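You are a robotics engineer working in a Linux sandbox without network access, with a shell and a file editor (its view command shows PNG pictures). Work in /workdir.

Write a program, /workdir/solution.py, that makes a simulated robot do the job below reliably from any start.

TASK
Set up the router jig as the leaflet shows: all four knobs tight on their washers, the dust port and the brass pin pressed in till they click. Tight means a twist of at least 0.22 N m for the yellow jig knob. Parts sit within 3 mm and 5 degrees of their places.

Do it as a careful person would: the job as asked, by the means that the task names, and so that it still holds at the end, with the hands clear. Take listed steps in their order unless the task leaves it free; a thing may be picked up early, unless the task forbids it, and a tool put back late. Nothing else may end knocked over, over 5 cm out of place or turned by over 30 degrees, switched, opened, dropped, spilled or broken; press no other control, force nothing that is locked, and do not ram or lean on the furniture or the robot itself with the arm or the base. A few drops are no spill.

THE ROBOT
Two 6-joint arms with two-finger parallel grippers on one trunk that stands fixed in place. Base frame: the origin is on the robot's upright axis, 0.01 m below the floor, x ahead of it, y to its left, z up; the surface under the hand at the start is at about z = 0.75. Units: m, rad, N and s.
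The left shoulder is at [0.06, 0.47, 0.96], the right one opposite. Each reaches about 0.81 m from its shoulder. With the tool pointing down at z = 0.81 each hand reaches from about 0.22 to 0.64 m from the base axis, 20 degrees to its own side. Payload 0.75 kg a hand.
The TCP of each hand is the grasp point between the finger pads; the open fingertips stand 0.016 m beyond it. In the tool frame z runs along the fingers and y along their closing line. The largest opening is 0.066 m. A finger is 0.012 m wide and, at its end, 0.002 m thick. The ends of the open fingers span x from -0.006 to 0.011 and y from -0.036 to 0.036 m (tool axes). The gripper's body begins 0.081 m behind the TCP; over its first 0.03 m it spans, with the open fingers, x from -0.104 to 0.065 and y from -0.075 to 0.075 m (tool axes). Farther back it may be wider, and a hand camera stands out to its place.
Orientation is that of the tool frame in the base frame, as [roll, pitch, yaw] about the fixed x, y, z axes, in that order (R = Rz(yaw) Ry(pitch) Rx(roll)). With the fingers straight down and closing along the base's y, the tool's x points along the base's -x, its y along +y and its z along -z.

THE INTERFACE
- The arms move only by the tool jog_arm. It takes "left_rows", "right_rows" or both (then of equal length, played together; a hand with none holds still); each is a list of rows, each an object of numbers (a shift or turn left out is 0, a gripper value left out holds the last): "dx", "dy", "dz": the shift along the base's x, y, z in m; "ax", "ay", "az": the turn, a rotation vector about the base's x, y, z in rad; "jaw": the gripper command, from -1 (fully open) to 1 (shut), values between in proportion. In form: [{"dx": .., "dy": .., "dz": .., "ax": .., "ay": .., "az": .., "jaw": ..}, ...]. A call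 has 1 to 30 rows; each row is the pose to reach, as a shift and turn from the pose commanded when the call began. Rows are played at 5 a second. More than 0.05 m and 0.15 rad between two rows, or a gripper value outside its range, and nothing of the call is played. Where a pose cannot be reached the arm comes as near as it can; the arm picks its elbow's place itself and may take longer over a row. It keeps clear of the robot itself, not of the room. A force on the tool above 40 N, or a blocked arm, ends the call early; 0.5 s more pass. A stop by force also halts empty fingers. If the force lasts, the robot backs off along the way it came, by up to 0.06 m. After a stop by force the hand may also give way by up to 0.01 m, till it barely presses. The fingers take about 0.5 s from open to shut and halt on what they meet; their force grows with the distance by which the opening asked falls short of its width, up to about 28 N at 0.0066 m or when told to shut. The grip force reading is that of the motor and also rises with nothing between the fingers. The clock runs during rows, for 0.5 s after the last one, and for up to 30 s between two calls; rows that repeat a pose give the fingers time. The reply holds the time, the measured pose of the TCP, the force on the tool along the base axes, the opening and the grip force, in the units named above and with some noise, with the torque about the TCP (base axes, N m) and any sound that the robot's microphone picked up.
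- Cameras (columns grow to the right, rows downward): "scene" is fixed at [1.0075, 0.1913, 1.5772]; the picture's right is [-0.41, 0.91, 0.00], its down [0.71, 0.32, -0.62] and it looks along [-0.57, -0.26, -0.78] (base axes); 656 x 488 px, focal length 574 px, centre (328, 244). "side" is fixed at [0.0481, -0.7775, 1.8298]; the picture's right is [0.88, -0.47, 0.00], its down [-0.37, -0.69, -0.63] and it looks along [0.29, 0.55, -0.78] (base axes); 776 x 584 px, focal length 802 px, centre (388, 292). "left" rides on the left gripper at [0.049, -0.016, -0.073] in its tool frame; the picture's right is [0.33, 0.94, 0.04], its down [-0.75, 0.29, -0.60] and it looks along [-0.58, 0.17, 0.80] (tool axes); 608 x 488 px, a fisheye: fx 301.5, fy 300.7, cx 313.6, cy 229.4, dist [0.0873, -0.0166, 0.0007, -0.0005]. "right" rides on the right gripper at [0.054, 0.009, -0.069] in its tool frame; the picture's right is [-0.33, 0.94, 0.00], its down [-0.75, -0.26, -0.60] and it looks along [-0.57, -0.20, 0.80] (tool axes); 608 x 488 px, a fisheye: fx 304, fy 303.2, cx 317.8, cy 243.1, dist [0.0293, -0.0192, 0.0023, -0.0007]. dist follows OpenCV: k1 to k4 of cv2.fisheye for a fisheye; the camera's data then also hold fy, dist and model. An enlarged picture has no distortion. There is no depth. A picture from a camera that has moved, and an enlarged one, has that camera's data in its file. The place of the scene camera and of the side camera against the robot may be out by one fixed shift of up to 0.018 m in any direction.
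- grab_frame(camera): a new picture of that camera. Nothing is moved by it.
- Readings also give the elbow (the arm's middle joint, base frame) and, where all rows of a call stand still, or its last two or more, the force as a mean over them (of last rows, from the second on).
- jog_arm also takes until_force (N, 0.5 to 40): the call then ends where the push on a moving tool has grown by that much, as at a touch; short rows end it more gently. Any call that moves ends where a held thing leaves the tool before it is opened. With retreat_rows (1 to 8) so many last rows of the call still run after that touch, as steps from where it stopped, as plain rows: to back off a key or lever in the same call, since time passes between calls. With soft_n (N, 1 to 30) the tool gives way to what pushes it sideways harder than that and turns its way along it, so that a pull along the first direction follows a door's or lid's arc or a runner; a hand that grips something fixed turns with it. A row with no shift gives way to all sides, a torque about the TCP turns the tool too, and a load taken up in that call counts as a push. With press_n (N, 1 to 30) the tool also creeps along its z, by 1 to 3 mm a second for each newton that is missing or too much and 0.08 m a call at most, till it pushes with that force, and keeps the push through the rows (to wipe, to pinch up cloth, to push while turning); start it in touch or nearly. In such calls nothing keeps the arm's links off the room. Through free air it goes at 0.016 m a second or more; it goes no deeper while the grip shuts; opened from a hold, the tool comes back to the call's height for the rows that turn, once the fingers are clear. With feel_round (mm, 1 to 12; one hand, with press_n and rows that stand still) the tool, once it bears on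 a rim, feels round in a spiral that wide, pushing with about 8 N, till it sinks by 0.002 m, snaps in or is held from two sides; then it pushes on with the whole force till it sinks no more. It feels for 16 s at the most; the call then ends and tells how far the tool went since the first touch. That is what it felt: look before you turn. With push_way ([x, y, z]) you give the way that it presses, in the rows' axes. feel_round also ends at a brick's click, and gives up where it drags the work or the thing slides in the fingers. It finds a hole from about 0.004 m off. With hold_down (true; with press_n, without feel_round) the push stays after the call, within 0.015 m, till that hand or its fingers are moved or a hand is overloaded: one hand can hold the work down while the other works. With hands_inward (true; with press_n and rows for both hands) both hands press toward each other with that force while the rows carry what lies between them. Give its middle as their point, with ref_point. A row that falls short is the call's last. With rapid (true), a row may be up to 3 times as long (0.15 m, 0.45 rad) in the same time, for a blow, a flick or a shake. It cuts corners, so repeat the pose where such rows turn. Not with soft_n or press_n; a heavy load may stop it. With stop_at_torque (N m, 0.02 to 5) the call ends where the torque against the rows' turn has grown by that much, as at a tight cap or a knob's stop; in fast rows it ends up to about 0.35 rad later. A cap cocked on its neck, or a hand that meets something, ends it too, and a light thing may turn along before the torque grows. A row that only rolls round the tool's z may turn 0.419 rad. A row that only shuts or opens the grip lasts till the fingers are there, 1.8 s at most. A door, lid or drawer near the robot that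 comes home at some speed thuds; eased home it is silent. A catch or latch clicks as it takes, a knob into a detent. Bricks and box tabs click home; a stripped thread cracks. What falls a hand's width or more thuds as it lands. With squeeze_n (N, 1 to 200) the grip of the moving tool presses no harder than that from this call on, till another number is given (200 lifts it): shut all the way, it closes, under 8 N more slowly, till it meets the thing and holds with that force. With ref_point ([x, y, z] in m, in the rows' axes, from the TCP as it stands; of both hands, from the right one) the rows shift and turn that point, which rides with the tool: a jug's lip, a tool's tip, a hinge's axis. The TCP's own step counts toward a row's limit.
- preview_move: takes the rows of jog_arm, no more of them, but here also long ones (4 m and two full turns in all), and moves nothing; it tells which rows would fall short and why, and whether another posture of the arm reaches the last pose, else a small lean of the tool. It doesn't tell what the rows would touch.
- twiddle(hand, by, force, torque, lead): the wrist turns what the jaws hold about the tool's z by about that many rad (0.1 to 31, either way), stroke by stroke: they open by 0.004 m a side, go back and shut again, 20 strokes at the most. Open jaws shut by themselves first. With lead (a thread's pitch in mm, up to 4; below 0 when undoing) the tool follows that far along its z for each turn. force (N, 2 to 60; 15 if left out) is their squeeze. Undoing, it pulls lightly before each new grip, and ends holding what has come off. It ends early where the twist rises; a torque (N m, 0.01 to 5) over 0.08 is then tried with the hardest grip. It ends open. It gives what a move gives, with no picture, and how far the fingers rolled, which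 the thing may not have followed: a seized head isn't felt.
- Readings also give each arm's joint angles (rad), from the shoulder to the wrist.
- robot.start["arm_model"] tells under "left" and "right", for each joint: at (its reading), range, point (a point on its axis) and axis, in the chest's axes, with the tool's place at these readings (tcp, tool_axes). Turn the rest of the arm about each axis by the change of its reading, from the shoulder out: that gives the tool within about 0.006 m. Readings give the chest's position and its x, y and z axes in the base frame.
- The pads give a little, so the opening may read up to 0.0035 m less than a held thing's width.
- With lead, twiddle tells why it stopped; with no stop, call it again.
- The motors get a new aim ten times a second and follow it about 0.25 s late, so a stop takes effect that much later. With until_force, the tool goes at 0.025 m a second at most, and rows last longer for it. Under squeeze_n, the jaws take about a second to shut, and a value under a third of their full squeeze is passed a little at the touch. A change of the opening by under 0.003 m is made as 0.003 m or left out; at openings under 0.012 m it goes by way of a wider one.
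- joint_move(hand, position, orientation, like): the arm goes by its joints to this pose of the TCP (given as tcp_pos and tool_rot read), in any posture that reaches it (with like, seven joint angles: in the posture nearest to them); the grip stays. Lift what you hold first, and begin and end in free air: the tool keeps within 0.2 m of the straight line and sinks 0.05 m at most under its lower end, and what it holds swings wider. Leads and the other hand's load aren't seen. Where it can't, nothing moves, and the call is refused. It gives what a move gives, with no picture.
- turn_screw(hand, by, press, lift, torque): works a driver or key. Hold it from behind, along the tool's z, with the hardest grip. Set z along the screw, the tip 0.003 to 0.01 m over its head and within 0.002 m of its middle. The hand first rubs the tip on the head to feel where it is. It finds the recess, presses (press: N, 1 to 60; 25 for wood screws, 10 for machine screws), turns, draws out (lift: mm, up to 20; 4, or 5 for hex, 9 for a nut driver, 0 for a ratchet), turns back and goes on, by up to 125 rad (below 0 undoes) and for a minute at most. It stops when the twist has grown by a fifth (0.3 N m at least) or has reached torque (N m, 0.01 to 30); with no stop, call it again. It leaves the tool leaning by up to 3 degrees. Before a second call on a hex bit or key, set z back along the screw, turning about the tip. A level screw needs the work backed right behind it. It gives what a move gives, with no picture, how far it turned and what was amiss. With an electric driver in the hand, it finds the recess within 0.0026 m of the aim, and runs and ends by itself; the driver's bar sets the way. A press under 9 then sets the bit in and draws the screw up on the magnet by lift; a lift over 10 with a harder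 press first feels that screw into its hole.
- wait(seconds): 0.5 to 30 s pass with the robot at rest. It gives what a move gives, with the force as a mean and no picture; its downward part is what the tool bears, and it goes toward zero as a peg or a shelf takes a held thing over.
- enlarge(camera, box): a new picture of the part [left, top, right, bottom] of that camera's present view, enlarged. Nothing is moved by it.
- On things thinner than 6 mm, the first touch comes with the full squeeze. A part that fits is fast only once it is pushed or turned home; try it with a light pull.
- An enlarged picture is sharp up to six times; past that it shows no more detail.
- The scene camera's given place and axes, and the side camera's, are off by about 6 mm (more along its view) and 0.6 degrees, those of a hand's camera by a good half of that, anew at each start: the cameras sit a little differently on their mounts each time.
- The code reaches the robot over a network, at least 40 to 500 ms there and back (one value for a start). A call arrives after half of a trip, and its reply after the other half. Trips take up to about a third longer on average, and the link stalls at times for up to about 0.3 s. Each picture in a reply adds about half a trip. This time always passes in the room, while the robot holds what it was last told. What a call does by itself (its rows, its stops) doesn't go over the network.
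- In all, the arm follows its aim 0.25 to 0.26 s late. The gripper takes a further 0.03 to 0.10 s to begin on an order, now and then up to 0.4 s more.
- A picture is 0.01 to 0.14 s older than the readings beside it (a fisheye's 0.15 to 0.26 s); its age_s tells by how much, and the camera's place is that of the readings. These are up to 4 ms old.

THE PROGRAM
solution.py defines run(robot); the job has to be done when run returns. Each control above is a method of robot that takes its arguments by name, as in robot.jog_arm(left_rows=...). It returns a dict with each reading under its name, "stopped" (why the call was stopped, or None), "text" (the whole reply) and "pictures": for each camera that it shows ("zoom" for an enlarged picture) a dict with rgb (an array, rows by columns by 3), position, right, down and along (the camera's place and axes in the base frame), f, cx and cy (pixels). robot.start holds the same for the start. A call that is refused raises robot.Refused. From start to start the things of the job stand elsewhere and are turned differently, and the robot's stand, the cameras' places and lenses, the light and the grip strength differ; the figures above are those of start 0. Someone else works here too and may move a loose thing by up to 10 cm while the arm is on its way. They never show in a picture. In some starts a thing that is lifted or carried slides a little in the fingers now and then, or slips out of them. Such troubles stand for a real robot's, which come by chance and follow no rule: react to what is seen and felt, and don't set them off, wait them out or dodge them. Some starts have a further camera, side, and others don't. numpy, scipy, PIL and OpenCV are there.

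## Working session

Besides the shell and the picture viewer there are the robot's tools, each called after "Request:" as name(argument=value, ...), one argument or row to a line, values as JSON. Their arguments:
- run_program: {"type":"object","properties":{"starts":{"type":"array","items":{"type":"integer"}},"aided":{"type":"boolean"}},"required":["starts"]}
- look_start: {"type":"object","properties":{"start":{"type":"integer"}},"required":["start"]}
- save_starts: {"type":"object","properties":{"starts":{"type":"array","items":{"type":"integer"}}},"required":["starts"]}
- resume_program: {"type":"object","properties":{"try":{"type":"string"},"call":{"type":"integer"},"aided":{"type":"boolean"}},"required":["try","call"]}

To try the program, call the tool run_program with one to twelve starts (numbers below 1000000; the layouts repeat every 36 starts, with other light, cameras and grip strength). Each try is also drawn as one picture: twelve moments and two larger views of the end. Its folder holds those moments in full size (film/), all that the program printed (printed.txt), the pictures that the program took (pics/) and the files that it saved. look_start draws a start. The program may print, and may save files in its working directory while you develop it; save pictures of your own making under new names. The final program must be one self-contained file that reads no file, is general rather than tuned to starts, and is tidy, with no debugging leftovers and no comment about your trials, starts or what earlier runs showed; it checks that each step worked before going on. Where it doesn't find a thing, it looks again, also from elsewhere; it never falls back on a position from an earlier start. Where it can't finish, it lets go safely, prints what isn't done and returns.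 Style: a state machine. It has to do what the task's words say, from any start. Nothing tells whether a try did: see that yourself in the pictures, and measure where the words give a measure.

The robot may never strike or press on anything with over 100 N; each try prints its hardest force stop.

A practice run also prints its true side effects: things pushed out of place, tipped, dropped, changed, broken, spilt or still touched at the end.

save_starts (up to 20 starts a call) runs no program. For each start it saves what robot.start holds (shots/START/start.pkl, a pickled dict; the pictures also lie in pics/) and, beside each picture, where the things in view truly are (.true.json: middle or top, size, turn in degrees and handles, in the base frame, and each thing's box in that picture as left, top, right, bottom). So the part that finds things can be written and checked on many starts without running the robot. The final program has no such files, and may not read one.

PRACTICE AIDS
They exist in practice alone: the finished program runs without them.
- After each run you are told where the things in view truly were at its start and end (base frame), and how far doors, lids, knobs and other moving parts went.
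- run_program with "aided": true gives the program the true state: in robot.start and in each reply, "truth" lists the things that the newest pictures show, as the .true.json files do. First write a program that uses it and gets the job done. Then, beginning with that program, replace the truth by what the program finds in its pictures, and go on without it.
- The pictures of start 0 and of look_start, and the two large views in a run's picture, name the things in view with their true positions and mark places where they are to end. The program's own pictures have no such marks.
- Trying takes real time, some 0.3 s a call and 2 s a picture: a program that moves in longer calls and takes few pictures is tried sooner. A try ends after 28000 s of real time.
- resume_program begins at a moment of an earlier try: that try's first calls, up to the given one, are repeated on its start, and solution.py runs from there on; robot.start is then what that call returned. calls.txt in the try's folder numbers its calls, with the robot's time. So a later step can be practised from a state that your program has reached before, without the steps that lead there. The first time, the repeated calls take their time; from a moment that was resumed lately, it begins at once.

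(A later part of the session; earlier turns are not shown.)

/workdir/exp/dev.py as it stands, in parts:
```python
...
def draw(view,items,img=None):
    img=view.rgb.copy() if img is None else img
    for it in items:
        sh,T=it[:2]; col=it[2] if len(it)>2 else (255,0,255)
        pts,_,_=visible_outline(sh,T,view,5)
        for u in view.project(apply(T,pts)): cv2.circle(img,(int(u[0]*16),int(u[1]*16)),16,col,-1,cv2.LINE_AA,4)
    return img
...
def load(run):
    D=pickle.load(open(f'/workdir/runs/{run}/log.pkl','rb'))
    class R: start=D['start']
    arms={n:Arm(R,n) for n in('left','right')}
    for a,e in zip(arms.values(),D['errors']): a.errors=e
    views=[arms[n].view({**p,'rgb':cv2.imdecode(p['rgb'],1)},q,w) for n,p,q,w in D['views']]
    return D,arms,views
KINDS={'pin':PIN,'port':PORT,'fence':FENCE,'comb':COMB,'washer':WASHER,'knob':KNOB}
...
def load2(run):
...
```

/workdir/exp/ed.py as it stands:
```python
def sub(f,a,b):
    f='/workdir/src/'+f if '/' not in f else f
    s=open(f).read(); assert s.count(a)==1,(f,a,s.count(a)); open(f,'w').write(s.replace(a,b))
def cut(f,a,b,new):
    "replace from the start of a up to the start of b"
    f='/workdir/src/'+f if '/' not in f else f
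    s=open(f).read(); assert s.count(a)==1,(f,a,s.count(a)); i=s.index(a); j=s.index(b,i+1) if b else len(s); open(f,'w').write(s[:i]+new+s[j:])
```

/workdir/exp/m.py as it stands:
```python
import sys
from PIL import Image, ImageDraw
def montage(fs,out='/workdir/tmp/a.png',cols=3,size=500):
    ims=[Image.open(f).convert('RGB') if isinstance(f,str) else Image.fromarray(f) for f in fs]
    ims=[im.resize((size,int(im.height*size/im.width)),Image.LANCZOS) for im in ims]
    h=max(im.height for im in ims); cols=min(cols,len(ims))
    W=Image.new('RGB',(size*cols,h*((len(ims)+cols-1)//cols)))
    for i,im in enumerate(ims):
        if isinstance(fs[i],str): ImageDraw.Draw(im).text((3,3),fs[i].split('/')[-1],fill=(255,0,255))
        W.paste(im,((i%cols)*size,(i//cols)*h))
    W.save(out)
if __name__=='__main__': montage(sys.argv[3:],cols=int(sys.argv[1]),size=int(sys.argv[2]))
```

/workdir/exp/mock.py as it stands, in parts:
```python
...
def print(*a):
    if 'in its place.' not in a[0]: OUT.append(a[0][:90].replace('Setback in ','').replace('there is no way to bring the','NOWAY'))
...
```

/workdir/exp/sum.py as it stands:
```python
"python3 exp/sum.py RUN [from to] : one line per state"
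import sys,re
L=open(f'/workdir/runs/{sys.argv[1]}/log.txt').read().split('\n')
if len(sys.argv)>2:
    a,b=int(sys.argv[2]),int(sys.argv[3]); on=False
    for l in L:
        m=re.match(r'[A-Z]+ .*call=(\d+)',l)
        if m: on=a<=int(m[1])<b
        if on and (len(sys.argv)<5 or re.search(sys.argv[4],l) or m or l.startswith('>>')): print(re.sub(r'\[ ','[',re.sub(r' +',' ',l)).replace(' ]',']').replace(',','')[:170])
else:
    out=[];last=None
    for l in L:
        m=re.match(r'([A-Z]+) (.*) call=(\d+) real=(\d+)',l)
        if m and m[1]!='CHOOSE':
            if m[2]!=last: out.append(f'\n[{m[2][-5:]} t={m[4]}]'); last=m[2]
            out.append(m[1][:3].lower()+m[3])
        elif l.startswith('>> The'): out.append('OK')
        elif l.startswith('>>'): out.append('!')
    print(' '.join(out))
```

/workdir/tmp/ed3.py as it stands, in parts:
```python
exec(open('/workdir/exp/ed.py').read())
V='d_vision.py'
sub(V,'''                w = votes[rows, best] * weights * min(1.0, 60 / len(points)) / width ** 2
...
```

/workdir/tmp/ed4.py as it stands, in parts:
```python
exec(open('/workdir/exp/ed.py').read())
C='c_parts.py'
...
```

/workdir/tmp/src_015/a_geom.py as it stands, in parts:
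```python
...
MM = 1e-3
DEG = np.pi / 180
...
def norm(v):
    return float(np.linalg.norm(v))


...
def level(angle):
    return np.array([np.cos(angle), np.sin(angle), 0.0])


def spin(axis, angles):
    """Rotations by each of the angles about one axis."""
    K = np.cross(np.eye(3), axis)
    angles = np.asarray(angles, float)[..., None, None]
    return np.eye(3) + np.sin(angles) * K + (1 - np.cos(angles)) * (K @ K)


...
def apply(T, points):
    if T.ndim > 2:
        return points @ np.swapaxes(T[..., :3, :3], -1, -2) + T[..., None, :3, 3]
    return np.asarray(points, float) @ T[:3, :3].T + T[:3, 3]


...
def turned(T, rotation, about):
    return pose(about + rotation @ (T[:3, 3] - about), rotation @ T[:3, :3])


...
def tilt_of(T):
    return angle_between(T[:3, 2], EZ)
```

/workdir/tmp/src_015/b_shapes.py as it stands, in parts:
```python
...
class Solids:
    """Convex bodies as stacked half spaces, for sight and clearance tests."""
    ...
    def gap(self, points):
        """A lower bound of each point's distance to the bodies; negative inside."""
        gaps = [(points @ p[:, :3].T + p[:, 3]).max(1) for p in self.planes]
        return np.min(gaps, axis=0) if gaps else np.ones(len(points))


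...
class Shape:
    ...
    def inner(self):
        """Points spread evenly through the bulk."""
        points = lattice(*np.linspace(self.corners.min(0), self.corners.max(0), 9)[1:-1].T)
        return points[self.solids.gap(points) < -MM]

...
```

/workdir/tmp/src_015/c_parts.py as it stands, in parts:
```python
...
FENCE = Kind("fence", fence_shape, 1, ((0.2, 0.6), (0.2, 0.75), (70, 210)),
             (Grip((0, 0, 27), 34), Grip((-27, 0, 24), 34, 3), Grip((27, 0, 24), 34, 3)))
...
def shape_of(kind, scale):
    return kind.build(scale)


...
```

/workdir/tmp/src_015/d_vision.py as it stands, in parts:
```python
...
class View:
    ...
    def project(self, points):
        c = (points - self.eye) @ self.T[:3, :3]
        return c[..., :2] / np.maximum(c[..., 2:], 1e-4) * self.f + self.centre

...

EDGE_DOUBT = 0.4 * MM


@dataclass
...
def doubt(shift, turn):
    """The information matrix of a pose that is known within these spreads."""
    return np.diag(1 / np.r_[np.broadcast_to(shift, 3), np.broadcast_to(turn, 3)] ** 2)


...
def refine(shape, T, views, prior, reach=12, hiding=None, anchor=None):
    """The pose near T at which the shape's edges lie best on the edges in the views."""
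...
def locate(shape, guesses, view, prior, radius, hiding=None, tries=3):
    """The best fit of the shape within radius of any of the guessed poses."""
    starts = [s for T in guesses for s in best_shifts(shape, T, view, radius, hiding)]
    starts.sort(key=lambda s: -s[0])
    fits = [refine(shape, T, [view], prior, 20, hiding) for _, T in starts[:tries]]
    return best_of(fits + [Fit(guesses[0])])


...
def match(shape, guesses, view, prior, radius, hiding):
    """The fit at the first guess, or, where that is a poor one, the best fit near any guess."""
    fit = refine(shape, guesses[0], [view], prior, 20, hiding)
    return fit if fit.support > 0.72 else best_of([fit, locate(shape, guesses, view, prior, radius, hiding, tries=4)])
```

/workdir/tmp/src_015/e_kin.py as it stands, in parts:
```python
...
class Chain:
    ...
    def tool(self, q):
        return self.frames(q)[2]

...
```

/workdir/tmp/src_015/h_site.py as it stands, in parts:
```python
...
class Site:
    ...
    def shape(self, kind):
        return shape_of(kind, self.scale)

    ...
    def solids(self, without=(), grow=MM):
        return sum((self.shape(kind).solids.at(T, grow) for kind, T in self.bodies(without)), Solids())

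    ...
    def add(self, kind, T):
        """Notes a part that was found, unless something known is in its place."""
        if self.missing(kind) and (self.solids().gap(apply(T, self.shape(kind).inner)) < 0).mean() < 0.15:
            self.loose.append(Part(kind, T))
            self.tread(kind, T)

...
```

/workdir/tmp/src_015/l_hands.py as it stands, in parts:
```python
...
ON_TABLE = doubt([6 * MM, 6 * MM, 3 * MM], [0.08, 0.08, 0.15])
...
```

```bash
cd /workdir && cat >> src/d_vision.py <<'E'


def shake(shape, fit, view, hiding):
    """Betters a poor fit by setting the thing free and trying it tilted every way."""
    free, axes = doubt(0.015, 0.3), [view.T[:3, :3] @ level(way * DEG) for way in range(0, 360, 45)]
    for angles in ((), (), (14, 30), (8, 20, 45), (8, 20)):
        if fit.support > GOOD + 0.08:
            break
        middle = apply(fit.T, shape.inner.mean(0))
        guesses = [turned(fit.T, spin(axis, angle * DEG), middle) for axis in axes for angle in angles]
        T = locate(shape, guesses, view, free, 5 * MM, hiding, tries=6).T if angles else fit.T
        other = refine(shape, T, [view], free, 12, hiding)
        if other.support > fit.support + 0.03 and other.points > 0.6 * fit.points:
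            fit = other
        elif angles:
            break
    return fit
E
python3 - <<'E'
exec(open('/workdir/exp/ed.py').read())
sub('d_vision',"EDGE_DOUBT = 0.4 * MM\n","EDGE_DOUBT = 0.4 * MM\nGOOD = 0.72\n")
sub('d_vision',"fit.support > 0.72 else","fit.support > GOOD else")
E
cat > tmp/t1.py <<'E'
exec(open('/workdir/exp/dev.py').read())
K={k.name:k for k in KINDS.values()}; imgs=[]
for run in sys.argv[2:]:
    D=load2(run); out=[]; seen=set()
    for v in D['views']:
        if v[0]!=sys.argv[1] or v[3]=='jig': continue
        T=v[-2]; key=(v[3],*(T[:3,3]*25).round(),v[2]%3)
        if key in seen: continue
        seen.add(key)
        view=D['view'](v[1]); sh=shape_of(K[v[3]],D['scale']); hid=Solids(v[-1]); t=time.time()
        f=refine(sh,T,[view],ON_TABLE,3,hid); g=shake(sh,f,view,hid)
        if f.support<.7:
            out.append(f'#{v[2]}{v[3][-4:]} {f.support*100:.0f}>{g.support*100:.0f}/{g.weakest*100:.0f} t{tilt_of(g.T)/DEG:.0f}')
            cv2.imwrite(f'/workdir/tmp/sh_{run[9:]}_{v[2]}.jpg',draw(view,[(sh,g.T)])[...,::-1])
    print(run,'; '.join(out))
E
python3 tmp/t1.py match 015_start{1,5,7,13,18,4,6}
```

```text
Traceback (most recent call last):
  File "<stdin>", line 2, in <module>
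  File "<string>", line 3, in sub
FileNotFoundError: [Errno 2] No such file or directory: '/workdir/src/d_vision'
Traceback (most recent call last):
  File "/workdir/tmp/t1.py", line 11, in <module>
    f=refine(sh,T,[view],ON_TABLE,3,hid); g=shake(sh,f,view,hid)
                                            ~~~~~^^^^^^^^^^^^^^^
  File "/workdir/src/d_vision.py", line 211, in shake
    if fit.support > GOOD + 0.08:
                     ^^^^
NameError: name 'GOOD' is not defined
```

```bash
cd /workdir && cat exp/ed.py; python3 - <<'E'
exec(open('/workdir/exp/ed.py').read())
sub('d_vision.py',"EDGE_DOUBT = 0.4 * MM\n","EDGE_DOUBT = 0.4 * MM\nGOOD = 0.72\n")
sub('d_vision.py',"fit.support > 0.72 else","fit.support > GOOD else")
E
python3 tmp/t1.py match 015_start{1,5,7,13,18,4,6}
```

```text
def sub(f,a,b):
    f='/workdir/src/'+f if '/' not in f else f
    s=open(f).read(); assert s.count(a)==1,(f,a,s.count(a)); open(f,'w').write(s.replace(a,b))
def cut(f,a,b,new):
    "replace from the start of a up to the start of b"
    f='/workdir/src/'+f if '/' not in f else f
    s=open(f).read(); assert s.count(a)==1,(f,a,s.count(a)); i=s.index(a); j=s.index(b,i+1) if b else len(s); open(f,'w').write(s[:i]+new+s[j:])
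015_start1 #17 pin 48>80/65 t69; #25 pin 57>78/58 t71; #43ence 41>41/5 t1; #95sher 56>83/74 t17; #109sher 45>92/90 t27; #114sher 42>91/88 t27
015_start5 #20 pin 30>84/75 t91; #21 pin 53>84/75 t91; #22 pin 43>83/75 t91; #23 pin 32>87/84 t91; #24 pin 54>87/85 t91; #25 pin 46>87/84 t91
015_start7 #111sher 59>64/55 t1; #112sher 60>63/53 t1; #113sher 23>23/13 t50; #114sher 54>60/49 t0; #115sher 53>60/49 t0; #116sher 22>60/48 t0
015_start13 #61ence 35>35/2 t2; #153comb 57>82/67 t1; #154comb 69>82/67 t1; #155comb 31>53/37 t38; #158comb 32>53/41 t41; #180sher 60>65/56 t1; #181sher 59>65/56 t1; #182sher 31>50/16 t34; #183sher 70>70/61 t2; #184sher 70>70/62 t2; #185sher 24>37/17 t70
015_start18 #40port 70>70/61 t94; #74sher 4>4/3 t0; #88sher 70>70/57 t2; #146knob 65>65/61 t1
015_start4 #61port 59>59/48 t94
015_start6 
```

```bash
cd /workdir && python3 tmp/t1.py identify 015_start{2,7} | cut -c1-1500; python3 exp/sum.py 015_start2 | cut -c1-200;  python3 exp/sum.py 015_start2 100 200 'id |->|cand.*pin' | cut -c1-90 | head -40
```

```text
015_start2 #1knob 66>66/53 t1; #7knob 54>54/27 t178; #10 pin 55>83/73 t91; #13port 56>86/80 t93; #16 pin 52>52/33 t171; #17 pin 58>67/45 t74; #18 pin 57>67/46 t70; #19 pin 58>64/51 t69; #20 pin 59>81/4 t89; #21 pin 59>80/1 t87; #22 pin 62>62/24 t91; #23 pin 50>67/39 t96; #25 pin 66>66/14 t89; #30 pin 53>84/69 t92; #33 pin 52>52/6 t91; #46 pin 63>66/45 t71; #47 pin 51>51/8 t91; #55 pin 53>53/0 t90; #56 pin 51>51/28 t169
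015_start7 #8ence 60>60/35 t0; #14sher 58>70/51 t107; #16sher 55>55/0 t91; #17sher 55>60/49 t93; #18sher 51>87/75 t29; #19sher 55>55/0 t91; #21sher 58>78/54 t90; #134sher 64>64/50 t101; #135sher 54>76/54 t92; #136sher 65>74/47 t88; #138sher 51>60/0 t82; #139sher 56>56/0 t93; #146sher 55>76/50 t88; #147sher 57>68/0 t90; #149sher 52>68/51 t59; #153sher 54>75/49 t88; #155sher 59>63/0 t89; #156sher 50>50/0 t90; #157sher 56>68/46 t73; #158sher 53>72/37 t103; #163sher 52>52/0 t90; #165sher 50>71/50 t61; #166sher 51>51/32 t92; #178sher 55>65/0 t87; #181sher 56>65/51 t101

[ t=0] cal0 sea108 ! rec230 sea235 
[s pin t=795] sea399 fin556 !
SEARCH call=108 real=191 cpu=14
 #1 id knob sup=0.67 tint=0.99 at=[333.8 -283.9 754.5] tilt=1 h=0.1
 -> 0.57
 #2 id washer sup=0.96 tint=0.89 at=[389.8 -231.6 753.7] tilt=1 h=-0.6
 -> 0.94
 #3 id washer sup=0.95 tint=0.90 at=[496.5 -331.2 752.9] tilt=1 h=-1.4
 -> 0.94
 #4 id washer sup=0.79 tint=0.91 at=[305.1 -140. 749.9] tilt=0 h=5.3
 -> 0.62
 cand 11 brass pin [0.12 0.12]
 -> 0.0
 #5 id knob sup=0.79 tint=0.83 at=[460.4 -236.7 752.9] tilt=2 h=-1.5
 -> 0.72
 #6 id knob sup=0.77 tint=0.65 at=[596.7 -233.1 753.1] tilt=2 h=-1.4
 -> 0.76
 #7 id knob sup=0.56 tint=0.83 at=[665.7 -194.6 772.8] tilt=178 h=6.2
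 -> 0.27
 #8 id washer sup=0.95 tint=0.91 at=[642. -300.9 752.5] tilt=1 h=-1.7
 -> 0.92
 cand 16 brass pin [0.1 0.1]
 cand 17 brass pin [0.37 0.11]
 -> 0.0
 cand 18 brass pin [0.06 0.06]
 #9 id fence sup=0.98 tint=0.93 at=[354.5 181.2 753.6] tilt=0 h=-1.0
 -> 0.93
 cand 20 brass pin [0.14 0.02]
 #10 id brass pin sup=0.55 tint=0.82 at=[292.5 133.6 759.9] tilt=90 h=9.1
 -> 0.19
 #11 id comb sup=0.82 tint=0.92 at=[608.6 321.4 751.5] tilt=1 h=-2.9
 -> 0.7
 #12 id comb sup=0.83 tint=0.93 at=[689.3 222.9 745.] tilt=1 h=0.1
 -> 0.7
 cand 24 brass pin [0.15 0.02]
 -> 0.0
 #13 id dust port sup=0.57 tint=0.66 at=[547.7 450.4 770.2] tilt=97 h=9.0
 -> 0.4
 cand 26 brass pin [0.01 0.0]
 cand 27 brass pin [0.01 0.01]
 #14 id dust port sup=0.91 tint=0.43 at=[553.9 454.6 756.6] tilt=93 h=-2.5
 -> 0.88
```

```bash
cd /workdir && python3 exp/m.py 4 300 tmp/sh_7_{14,21,135,146,149,165}.jpg tmp/sh_2_{7,17}.jpg; python3 exp/sum.py 015_start7 | cut -c1-300;  python3 exp/sum.py 015_start13 | cut -c1-300
```

```text
[ t=0] cal0 sea110 
[s pin t=653] pul302 tak329 car346 che362 pre364 che388 OK 
[fence t=783] tak390 car406 che437 OK 
[ port t=876] tak439 car452 che466 pre468 che490 OK 
[comb t=977] tak492 car504 pul513 tak539 car548 che571 OK tak573 car591 tak602 car611 che634 OK 
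[asher t=1234] tak636 car652 che684 OK tak686 car695 che724 OK tak726 ! rec741 sea754 tak754 car766 che795 OK pul797 ! rec816 sea821 ! rec927 sea932 ! rec1041 sea1046 ! rec1155 sea1160 ! rec1272 sea1277 ! rec1388 ! sea1393 
[knob t=3061] tak1505 car1515 che1528 tig1530 che1641 OK tak1643 car1653 che1669 tig1671 che1778 OK tak1780 car1793 che1811 tig1813 che1930 OK fin1932 OK

[ t=0] cal0 sea107 
[s pin t=707] tak315 car324 tak334 car347 tak356 car364 ! rec368 sea383 tak521 car535 tak544 car558 tak569 car584 che597 pre599 che627 OK 
[fence t=1246] tak629 ! rec632 sea638 ! rec765 sea772 ! rec898 sea905 ! rec1031 sea1038 ! rec1164 sea1171 ! rec1297 ! sea1304 ! rec1430 ! sea1437 ! rec1563 ! sea1570 ! rec1696 ! sea1703 ! rec1829 ! sea1836 
[comb t=3629] tak1957 car1974 pul1984 tak2012 car2028 che2065 OK tak2067 ! rec2076 sea2090 tak2090 car2104 che2124 OK 
[asher t=3897] tak2126 car2138 che2162 OK tak2164 tak2167 car2179 che2195 OK 
[knob t=4038] tak2197 car2205 che2225 tig2227 !
```

View /workdir/tmp/a.png

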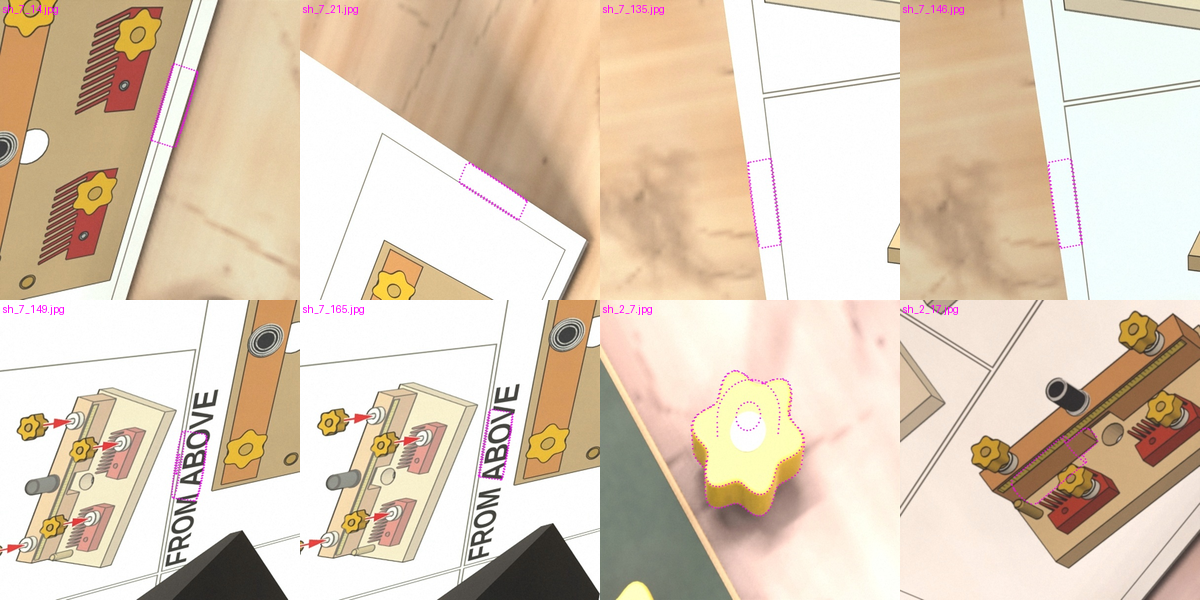

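```bash
cd /workdir && python3 exp/sum.py 015_start13 315 640 'plan|dest|fence sup' | grep -v CHOOSE | cut -c1-110; grep -m2 -B1 "out of reach" runs/015_start13/log.txt | cut -c1-600; grep "id fence" runs/015_start13/log.txt | cut -c1-100| head -8; python3 exp/m.py 3 500 runs/015_start13/see061.jpg $(grep "id fence" runs/015_start13/log.txt | head -2 | sed 's/ *#\([0-9]*\).*/\1/' | xargs printf 'runs/015_start13/see%03d.jpg ')
```

```text
 plan brass pin seat left 14.1 at [411.6 241.4 768.1] lean 1 open 24
TAKE brass pin call=315 real=707 cpu=122
CARRY brass pin call=324 real=721 cpu=122
 dest False [423.8 191.3 767.8] lean 0 cam -0.0
 plan brass pin seat left 7.8 at [424.5 192.1 767.8] lean 35 open 24
TAKE brass pin call=334 real=738 cpu=123
CARRY brass pin call=347 real=756 cpu=123
 dest False [423.8 191.3 767.8] lean 35 cam 0.6
 plan brass pin seat left 7.8 at [424.1 191.5 767.8] lean 35 open 24
TAKE brass pin call=356 real=769 cpu=124
CARRY brass pin call=364 real=777 cpu=124
 dest True [472. -134.4 784.1] lean 55 cam -0.8
>> Setback in CARRY: the brass pin doesn't show in the fingers
RECOVER brass pin call=368 real=790 cpu=125
 dest False [387.3 161.4 767.8] lean 35 cam 0.6
SEARCH brass pin call=383 real=817 cpu=126
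 plan brass pin seat left 36.7 at [385.6 162.1 767.8] lean 0 open 24
TAKE brass pin call=521 real=1077 cpu=188
CARRY brass pin call=535 real=1099 cpu=189
 dest False [322.6 132.9 767.8] lean 0 cam 0.0
 plan brass pin seat right 14.5 at [323. 130.9 767.8] lean 26 open 24
TAKE brass pin call=544 real=1112 cpu=190
CARRY brass pin call=558 real=1133 cpu=191
 dest False [345.1 -318.3 767.7] lean 26 cam 0.4
 plan brass pin seat right 1.9 at [346.2 -317.7 767.7] lean 45 open 24
TAKE brass pin call=569 real=1155 cpu=191
CARRY brass pin call=584 real=1175 cpu=191
 dest True [471.5 -136. 784.1] lean 44 cam -0.7
CHECK brass pin call=597 real=1205 cpu=192
PRESS brass pin call=599 real=1211 cpu=192
CHECK brass pin call=627 real=1244 cpu=193
>> The brass pin is in its place.
 plan fence seat right 0.5 at [336.3 -48. 761.9] lean 15 open 43
TAKE fence call=629 real=1246 cpu=193
 #61 fence sup=0.34/0.02 n=378 d=[10.5 5.2 8.7] [12. -20. 30.]
>> Setback in TAKE: the fence is not where it was
RECOVER fence call=632 real=1251 cpu=194
SEARCH fence call=638 real=1261 cpu=194
 #63 id fence sup=0.98 tint=0.53 at=[389. -0.2 760.1] tilt=2 h=-3.1
>> Setback in SEARCH: the right arm's move ended early: out of reach
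     -> 0.0
    jog765  q6=0.73 w=65.8 g=0.0 F [2.0, -4.1, 0.7] M [-0.24, 0.03, -0.07] ["right hand out of reach, approached as far as the arm can: row 7 (row 7: the arm would meet the robot's body; short by 0.007 m and 0.105 rad)"]
>> Setback in SEARCH: the right arm's move ended early: out of reach
   #8 id fence sup=0.57 tint=0.86 at=[338.1 -27.  756.7] tilt=5 h=-7.2
   #9 id fence sup=0.98 tint=0.76 at=[336.5 -45.7 758.6] tilt=0 h=-3.3
   #63 id fence sup=0.98 tint=0.53 at=[389.   -0.2 760.1] tilt=2 h=-3.1
```

View /workdir/tmp/a.png

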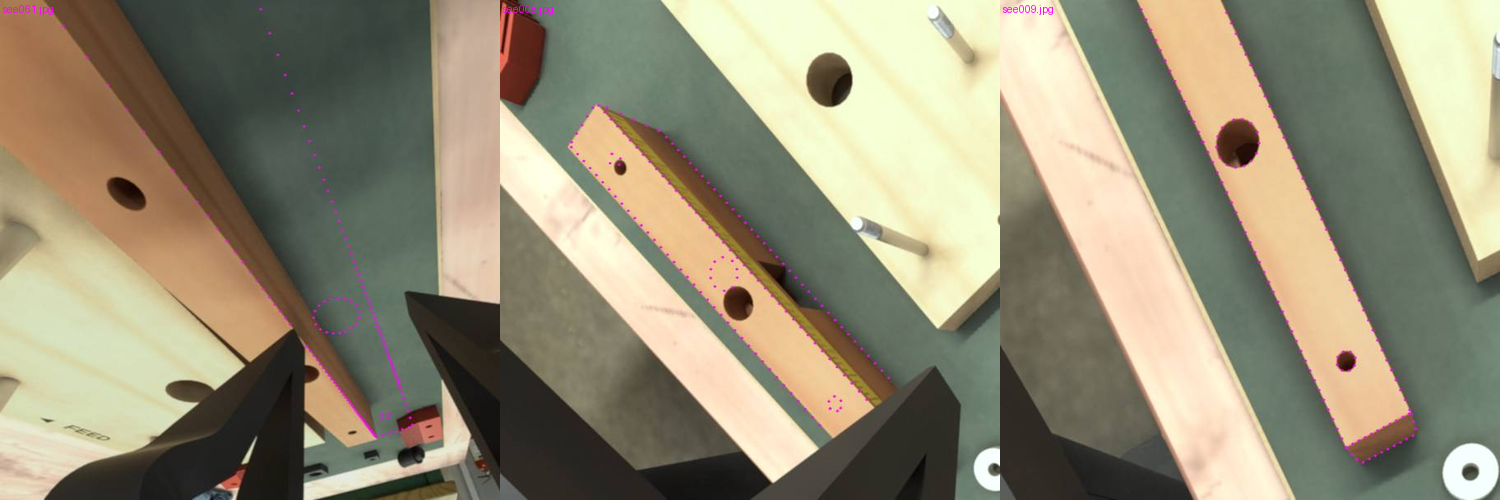

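```bash
cd /workdir && cat src/g_room.py src/e_kin.py
```

```text
# ---------------------------------------------------------------- clearance, travel and viewpoints

PLATFORM = lattice((-0.2, 0.19), (-0.62, 0.62), (0.875,))
SPAN = 0.595


@functools.lru_cache(maxsize=None)
def hand_points(opening_mm):
    """Points on the gripper in groups, each with the room it needs beside and below it."""
    def outlines(levels, count):
        points = []
        for z, side in itertools.product(levels, (1, -1)):
            a, _, b, _ = finger_section(z, opening_mm * MM, side)
            points.append(lattice(np.linspace(a[0], b[0], count), (a[1], b[1]), (z,)))
        return np.concatenate(points) * MM

    body = lattice(np.linspace(-100, 62, 6), np.linspace(-70, 70, 5), (-81,))
    back = np.r_[lattice((-100, 0, 62), (-70, 0, 70), (-111,)), lattice((-50, 50), (-50, 50), (-160, -220))]
    camera = lattice((42, 64), (-28, 0, 28), (-60,))
    return [(outlines((TIP, 12, 6, 0), 3), 2, 0.8), (outlines((-8, -16, -26, -38, -52, -66), 4), 5, 3),
            (np.r_[body, back, camera] * MM, 16, 6)]


class Relief:
    """The height of everything that stands on the table, seen from above."""

    CELL, CORNER, SIZE = 2 * MM, np.array([-0.05, -0.9]), (500, 900)

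    def __init__(self, floor, clouds):
        heights = np.full(self.SIZE, floor, np.float32)
        for cloud in sorted(clouds, key=lambda c: c[:, 2].max()):
            outline = cv2.convexHull(((cloud[:, :2] - self.CORNER) / self.CELL * 8).astype(np.int32)[:, ::-1].copy())
            cv2.fillConvexPoly(heights, outline, float(cloud[:, 2].max()), shift=3)
        self.layers = {0: heights}

    def height(self, points, beside=0):
        """The greatest height within so many millimetres of each point."""
        if beside not in self.layers:
            size = 2 * round(beside * MM / self.CELL) + 1
            self.layers[beside] = cv2.dilate(self.layers[0], cv2.getStructuringElement(cv2.MORPH_ELLIPSE, (size, size)))
        cells = np.clip(np.rint((points[..., :2] - self.CORNER) / self.CELL).astype(int), 0, np.array(self.SIZE) - 1)
        return self.layers[beside][cells[..., 0], cells[..., 1]]

    def room(self, tools, opening, load=None, wider=0):
        """How far a gripper, and its load, could sink from each of these poses."""
        groups = hand_points(round(opening / MM)) + ([] if load is None else [(load, 4, 0)])
        room = np.full(len(tools), np.inf)
        for points, beside, below in groups:
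            for part in np.array_split(np.arange(len(tools)), len(tools) // 1000 + 1):
                world = apply(tools[part], points)
                spare = (world[..., 2] - self.height(world, beside + wider)).min(-1) - below * MM
                room[part] = np.minimum(room[part], spare)
        return room


def raised(arm, T, rise):
    """T higher by rise, and drawn in as far as the arm needs to get there."""
    wrist = T[..., :3, 3] - T[..., :3, 2] * WRIST + EZ * rise - arm.chain.shoulder
    out = wrist * [1, 1, 0]
    excess = np.maximum(1 - np.sqrt(np.maximum(SPAN ** 2 - wrist[..., 2] ** 2, 0.01)) / lengths(out), 0)
    return shifted(T, EZ * rise - out * excess[..., None])


def travel(arm, goal, relief, load=None, opening=None):
    """Takes the tool to the goal over whatever lies between, and no higher than needed."""
    start, widest = arm.tool, max(arm.width, opening or 0)
    routes = []
    for rise in np.arange(0, 0.3, 0.015):
        height = min(start[2, 3], goal[2, 3]) + rise
        ends = [[raised(arm, T, h) for h in np.arange(0.015, height - T[2, 3] + 1e-6, 0.015)] for T in (start, goal)]
        up, down = (arm.joints(np.array([T] + more)) for T, more in zip((start, goal), ends))
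        up[0] = arm.reading
        count = int(np.max(np.abs(down[-1] - up[-1]) / [0.02, 0.02, 0.025, 0.06, 0.06, 0.08])) + 2
        across = np.linspace(up[-1], down[-1], count)
        path = np.r_[up[:-1], across, down[-2::-1]]
        if np.isnan(path).any() or (path[:, 4] > HIGHEST[4] + 0.08).any():
            continue
        tools = arm.chain.tool(across + arm.offsets)
        away = np.minimum(*(lengths(tools[:, :2, 3] - T[:2, 3]) + 0.1 * np.abs(across - q).max(1)
                            for T, q in ((start, up[0]), (goal, down[0]))))
        near = relief.room(tools, widest, load)
        far = relief.room(tools, widest, load, wider=12) - 0.015
        routes.append((min(np.where(away < 0.015, near, far).min(), 0), -rise, np.r_[up[1:-1], across[::3], down[::-1]]))
        if routes[-1][0] == 0:
            break
    if not routes or max(r[0] for r in routes) < -0.012:
        raise Setback(f"no free way for the {arm.name} arm")
    path = max(routes, key=lambda r: r[:2])[2]
    last = np.linspace(path[-2], path[-1], 4)[1:]
    arm.follow(np.r_[path[:-1], last], opening)
    arm.anchor()


def viewpoints(arm, targets, distances, relief, load=None):
    """Free poses from which the hand's camera faces the targets, and the share of them that each shows."""
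    centre, mount = targets.mean(0), arm.mount
    outward = heading(centre - arm.chain.shoulder)
    turn, lean, swing, distance = lattice(np.arange(12) * 30 * DEG, np.array([-15, 0, 15, 30, 42]) * DEG,
                                          np.array([-20, 0, 20]) * DEG, distances).T
    rotations = spin(EZ, outward) @ spin(EX, swing) @ spin(EY, -lean) @ spin(EZ, turn) @ DOWN
    spot = mount[:3, 3] + distance[:, None] * unit([-0.3, 0, 1])
    tools = pose(centre - (rotations @ spot[..., None])[..., 0], rotations)
    tools = tools[arm.reaches(tools, 0.06)]
    tools = tools[relief.room(tools, WIDEST, load, wider=12) > 0.015]
    local = (targets - tools[:, None, :3, 3]) @ tools[:, :3, :3]
    spots = arm.pixels(apply(inv(mount), local))
    shown = ((spots > arm.field[0] + 10) & (spots < arm.field[1] - 10)).all(-1)
    shown &= ~finger_shape(WIDEST).solids.hide(mount[:3, 3], local.reshape(-1, 3)).reshape(shown.shape)
    steepness = unit((tools @ mount)[:, :3, 3] - centre)[:, 2]
    return tools, shown.mean(1) * np.clip((steepness - 0.45) / 0.3, 0, 1)


# ---------------------------------------------------------------- arm kinematics

UPPER, CRANK, FOREARM, WRIST = 0.3, 0.05955, 0.3, 0.1997
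LOWEST = np.array([-2.0, -1.6, 0.45, -2.6, 0.3, -2.9])
HIGHEST = np.array([2.0, 1.12, 2.9, 2.6, 2.08, 2.9])
STIFFNESS = np.array([120.0, 207, 230, 70, 65, 20])
ENCODER = 2 * np.pi / 4096
DOWN = np.diag([-1.0, 1.0, -1.0])


class Chain:
    """Kinematics of one arm, for single poses or stacks of them; the left arm mirrors the right one."""

    def __init__(self, shoulder):
        self.shoulder = np.array(shoulder, float)
        self.side = 1.0 if shoulder[1] < 0 else -1.0

    def frames(self, q):
        """The joints' points and axes, and the pose of the tool."""
        s, q = self.side, np.moveaxis(q, -1, 0)
        turn = spin(EZ, s * q[0])
        elbow = self.shoulder + turn @ spin(EY, q[1]) @ np.array([CRANK, 0, UPPER])
        fore = turn @ spin(EY, q[1] + q[2] - np.pi / 2) @ spin(EX, s * q[3])
        wrist = elbow + fore[..., 0] * FOREARM
        hand = fore @ spin(EY, q[4]) @ spin(EX, s * q[5])
        points = [self.shoulder, self.shoulder, elbow, wrist, wrist, wrist]
        axes = [s * EZ, turn[..., 1], turn[..., 1], s * fore[..., 0], fore[..., 1], s * hand[..., 0]]
        return points, axes, pose(wrist + hand[..., 0] * WRIST, hand @ spin(EY, np.pi / 2))

    def tool(self, q):
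        return self.frames(q)[2]

    def jacobian(self, q, point):
        points, axes, _ = self.frames(q)
        return np.r_[np.cross(axes, point - np.array(points)).T, np.transpose(axes)]

    def joints(self, T):
        """The joint angles for a tool pose, with the elbow up; NaN where it is out of reach."""
        s, link, crank = self.side, np.hypot(UPPER, CRANK), np.arctan2(CRANK, UPPER)
        x, y, z = np.moveaxis(T[..., :3, 3] - T[..., :3, 2] * WRIST - self.shoulder, -1, 0)
        bend = (x * x + y * y + z * z - link ** 2 - FOREARM ** 2) / (2 * link * FOREARM)
        bend = np.arccos(np.where(np.abs(bend) <= 1, bend, np.nan))
        yaw = np.arctan2(y, x)
        pitch = np.arctan2(np.hypot(x, y), z) - np.arctan2(FOREARM * np.sin(bend), link + FOREARM * np.cos(bend))
        M = spin(EY, np.pi / 2 - pitch - bend) @ spin(EZ, -yaw) @ T[..., :3, :3] @ spin(EY, -np.pi / 2)
        roll, twist = np.arctan2(M[..., 1, 0], -M[..., 2, 0]), np.arctan2(M[..., 0, 1], M[..., 0, 2])
        nod = np.arccos(np.clip(M[..., 0, 0], -1, 1))
        return np.stack([s * yaw, pitch - crank, bend + crank, s * roll, nod, s * twist], -1)
```

```bash
cd /workdir && python3 exp/sum.py 015_start13 638 765 'fence|#63' | cut -c1-110 | tr '\n' ';' | cut -c1-900; grep -A1 "#63 id" runs/015_start13/log.txt; cat >> exp/dev.py <<'E'
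import gzip
def loadstate(run,call):
    class U(pickle.Unpickler):
        def persistent_load(s,p): return None if p=='robot' else globals()[p[2:]]
    return U(gzip.open(f'/workdir/runs/{run}/state{call}.pkl')).load()[0]
E
cat > tmp/t2.py <<'E'
exec(open('/workdir/exp/dev.py').read())
J=loadstate('015_start13',638); site=J.site
print([(p.kind.name[:4],(p.T[:2,3]*1e3).round().tolist()) for p in site.loose]); print(site.base[:3,3])
D=load2('015_start13'); k=[i for i,v in enumerate(D['views']) if v[0]=='identify' and v[2]==63][0]
v=D['views'][k]; T=v[-2]; view=D['view'](v[1]); print((site.solids().gap(apply(T,site.shape(FENCE).inner))<0).mean())
sc=[v for v in D['views'][k-1:] if v[0]=='scan'][:5]
for i,im in enumerate([draw(view,[(site.shape(FENCE),T)])]+[D['view'](v[1]).rgb for v in sc]): cv2.imwrite(f'/workdir/tmp/b{i}.jpg',im[...,::-1])
E
python3 tmp/t2.py; python3 exp/m.py 3 400 tmp/b[0-5].jpg
```

```text
SEARCH fence call=638 real=1261 cpu=194; cand 93 fence [0.14 0.01]; #63 id fence sup=0.98 tint=0.53 at=[389. -0.2 760.1] tilt=2 h=-3.1;>> Setback in SEARCH: the right arm's move ended early: out of reach;
   #63 id fence sup=0.98 tint=0.53 at=[389.   -0.2 760.1] tilt=2 h=-3.1
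     -> 0.97
[('knob', [494.0, -328.0]), ('knob', [408.0, -402.0]), ('knob', [591.0, -250.0]), ('wash', [423.0, -311.0]), ('wash', [606.0, -309.0]), ('knob', [271.0, -264.0]), ('wash', [353.0, -217.0]), ('comb', [614.0, 200.0]), ('comb', [331.0, 207.0]), ('dust', [365.0, 319.0])]
[ 0.5  -0.01  0.78]
0.0
```

View /workdir/tmp/a.png

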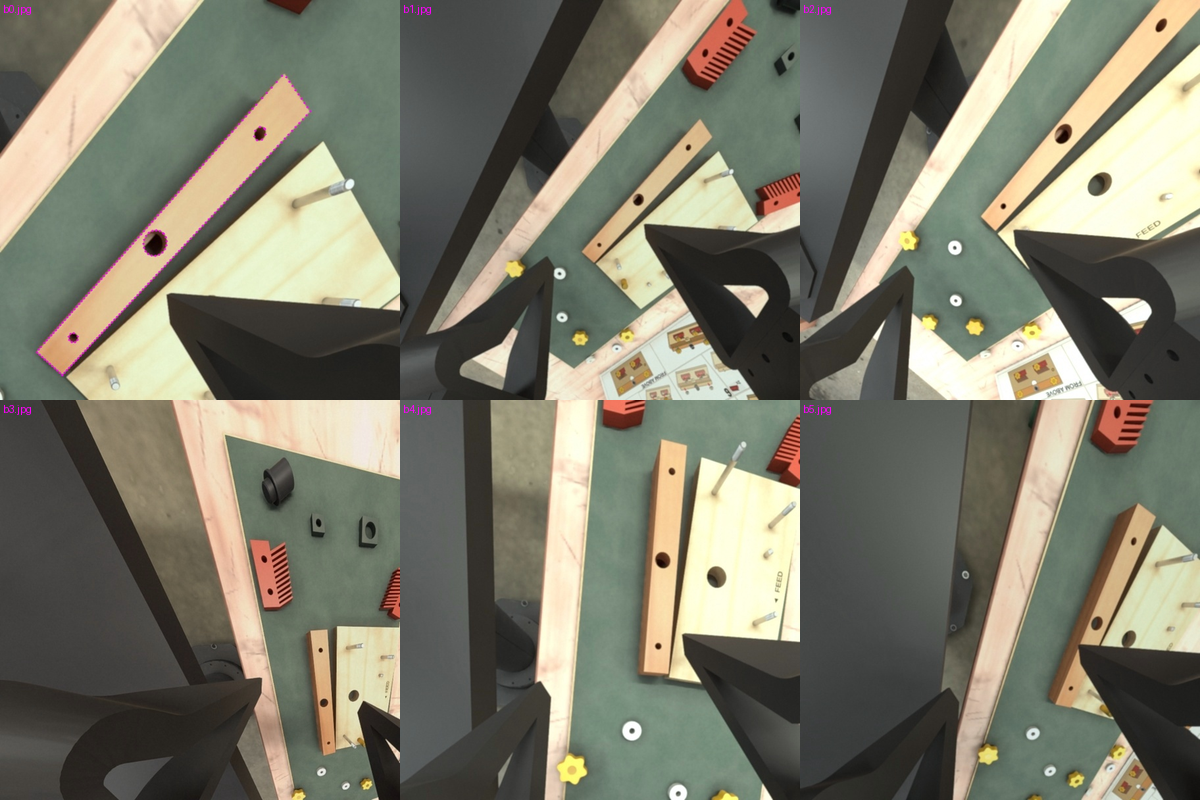

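```bash
cd /workdir && grep -A1 "id washer" runs/015_start13/log.txt | grep -v '^--' | paste - - | grep -E "\[ 5[678].*-3[789]" | tr -s ' ' | cut -c1-100 | head -5; grep "cand.*washer" runs/015_start13/log.txt | head -24 | sed 's/.*washer//' | tr '\n' ' '; python3 - <<'E'
exec(open('/workdir/exp/dev.py').read())
D=load2('015_start13'); P=np.array([.574,-.386,.76]); n=0
for v in D['views'][:90]:
    if v[0]=='scan' and norm(v[2]-P)<.17 and n<6:
        view=D['view'](v[1]); u=view.project(P).astype(int); r=int(.05*view.f/norm(view.eye-P)); print(r,end=' ')
        cv2.imwrite(f'/workdir/tmp/b{n}.jpg',cv2.getRectSubPix(view.rgb,(2*r,2*r),tuple(map(float,u)))[...,::-1]); n+=1
for c in D['calls']:
    if any('out of reach' in e for e in c[-1]): print(c[0],c[4],D['arms'][c[1]].chain.tool(c[4])[:3,2:].T); break
E
python3 exp/m.py 6 250 tmp/b[0-5].jpg
```

```text
 [0.55, 0.18, 0.16, 0.08, 0.08]  [0.61, 0.04, 0.03]  [0.05, 0.05]  [0.04, 0.04]  [0.08, 0.06]  [0.04, 0.04]  [0.06, 0.04]  [0.04, 0.04]  [0.23, 0.21, 0.2]  [0.2, 0.17, 0.17]  [0.25, 0.25, 0.25]  [0.32, 0.24, 0.24]  [0.31, 0.26, 0.24]  [0.17, 0.17, 0.16]  [0.19, 0.17, 0.15]  [0.23, 0.22, 0.15]  [0.18, 0.18, 0.18]  [0.16, 0.08, 0.07]  [0.16, 0.14, 0.13]  [0.23, 0.18, 0.18]  [0.2, 0.2, 0.15]  [0.21, 0.21, 0.2]  [0.12, 0.1, 0.1]  [0.2, 0.19, 0.19, 0.18] 39 46 36 39 39 765 [-1.24 -0.78  2.62  0.48  1.68  0.73] [[ 0.33  0.46 -0.82]
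 [ 0.16 -0.49  0.97]]
```

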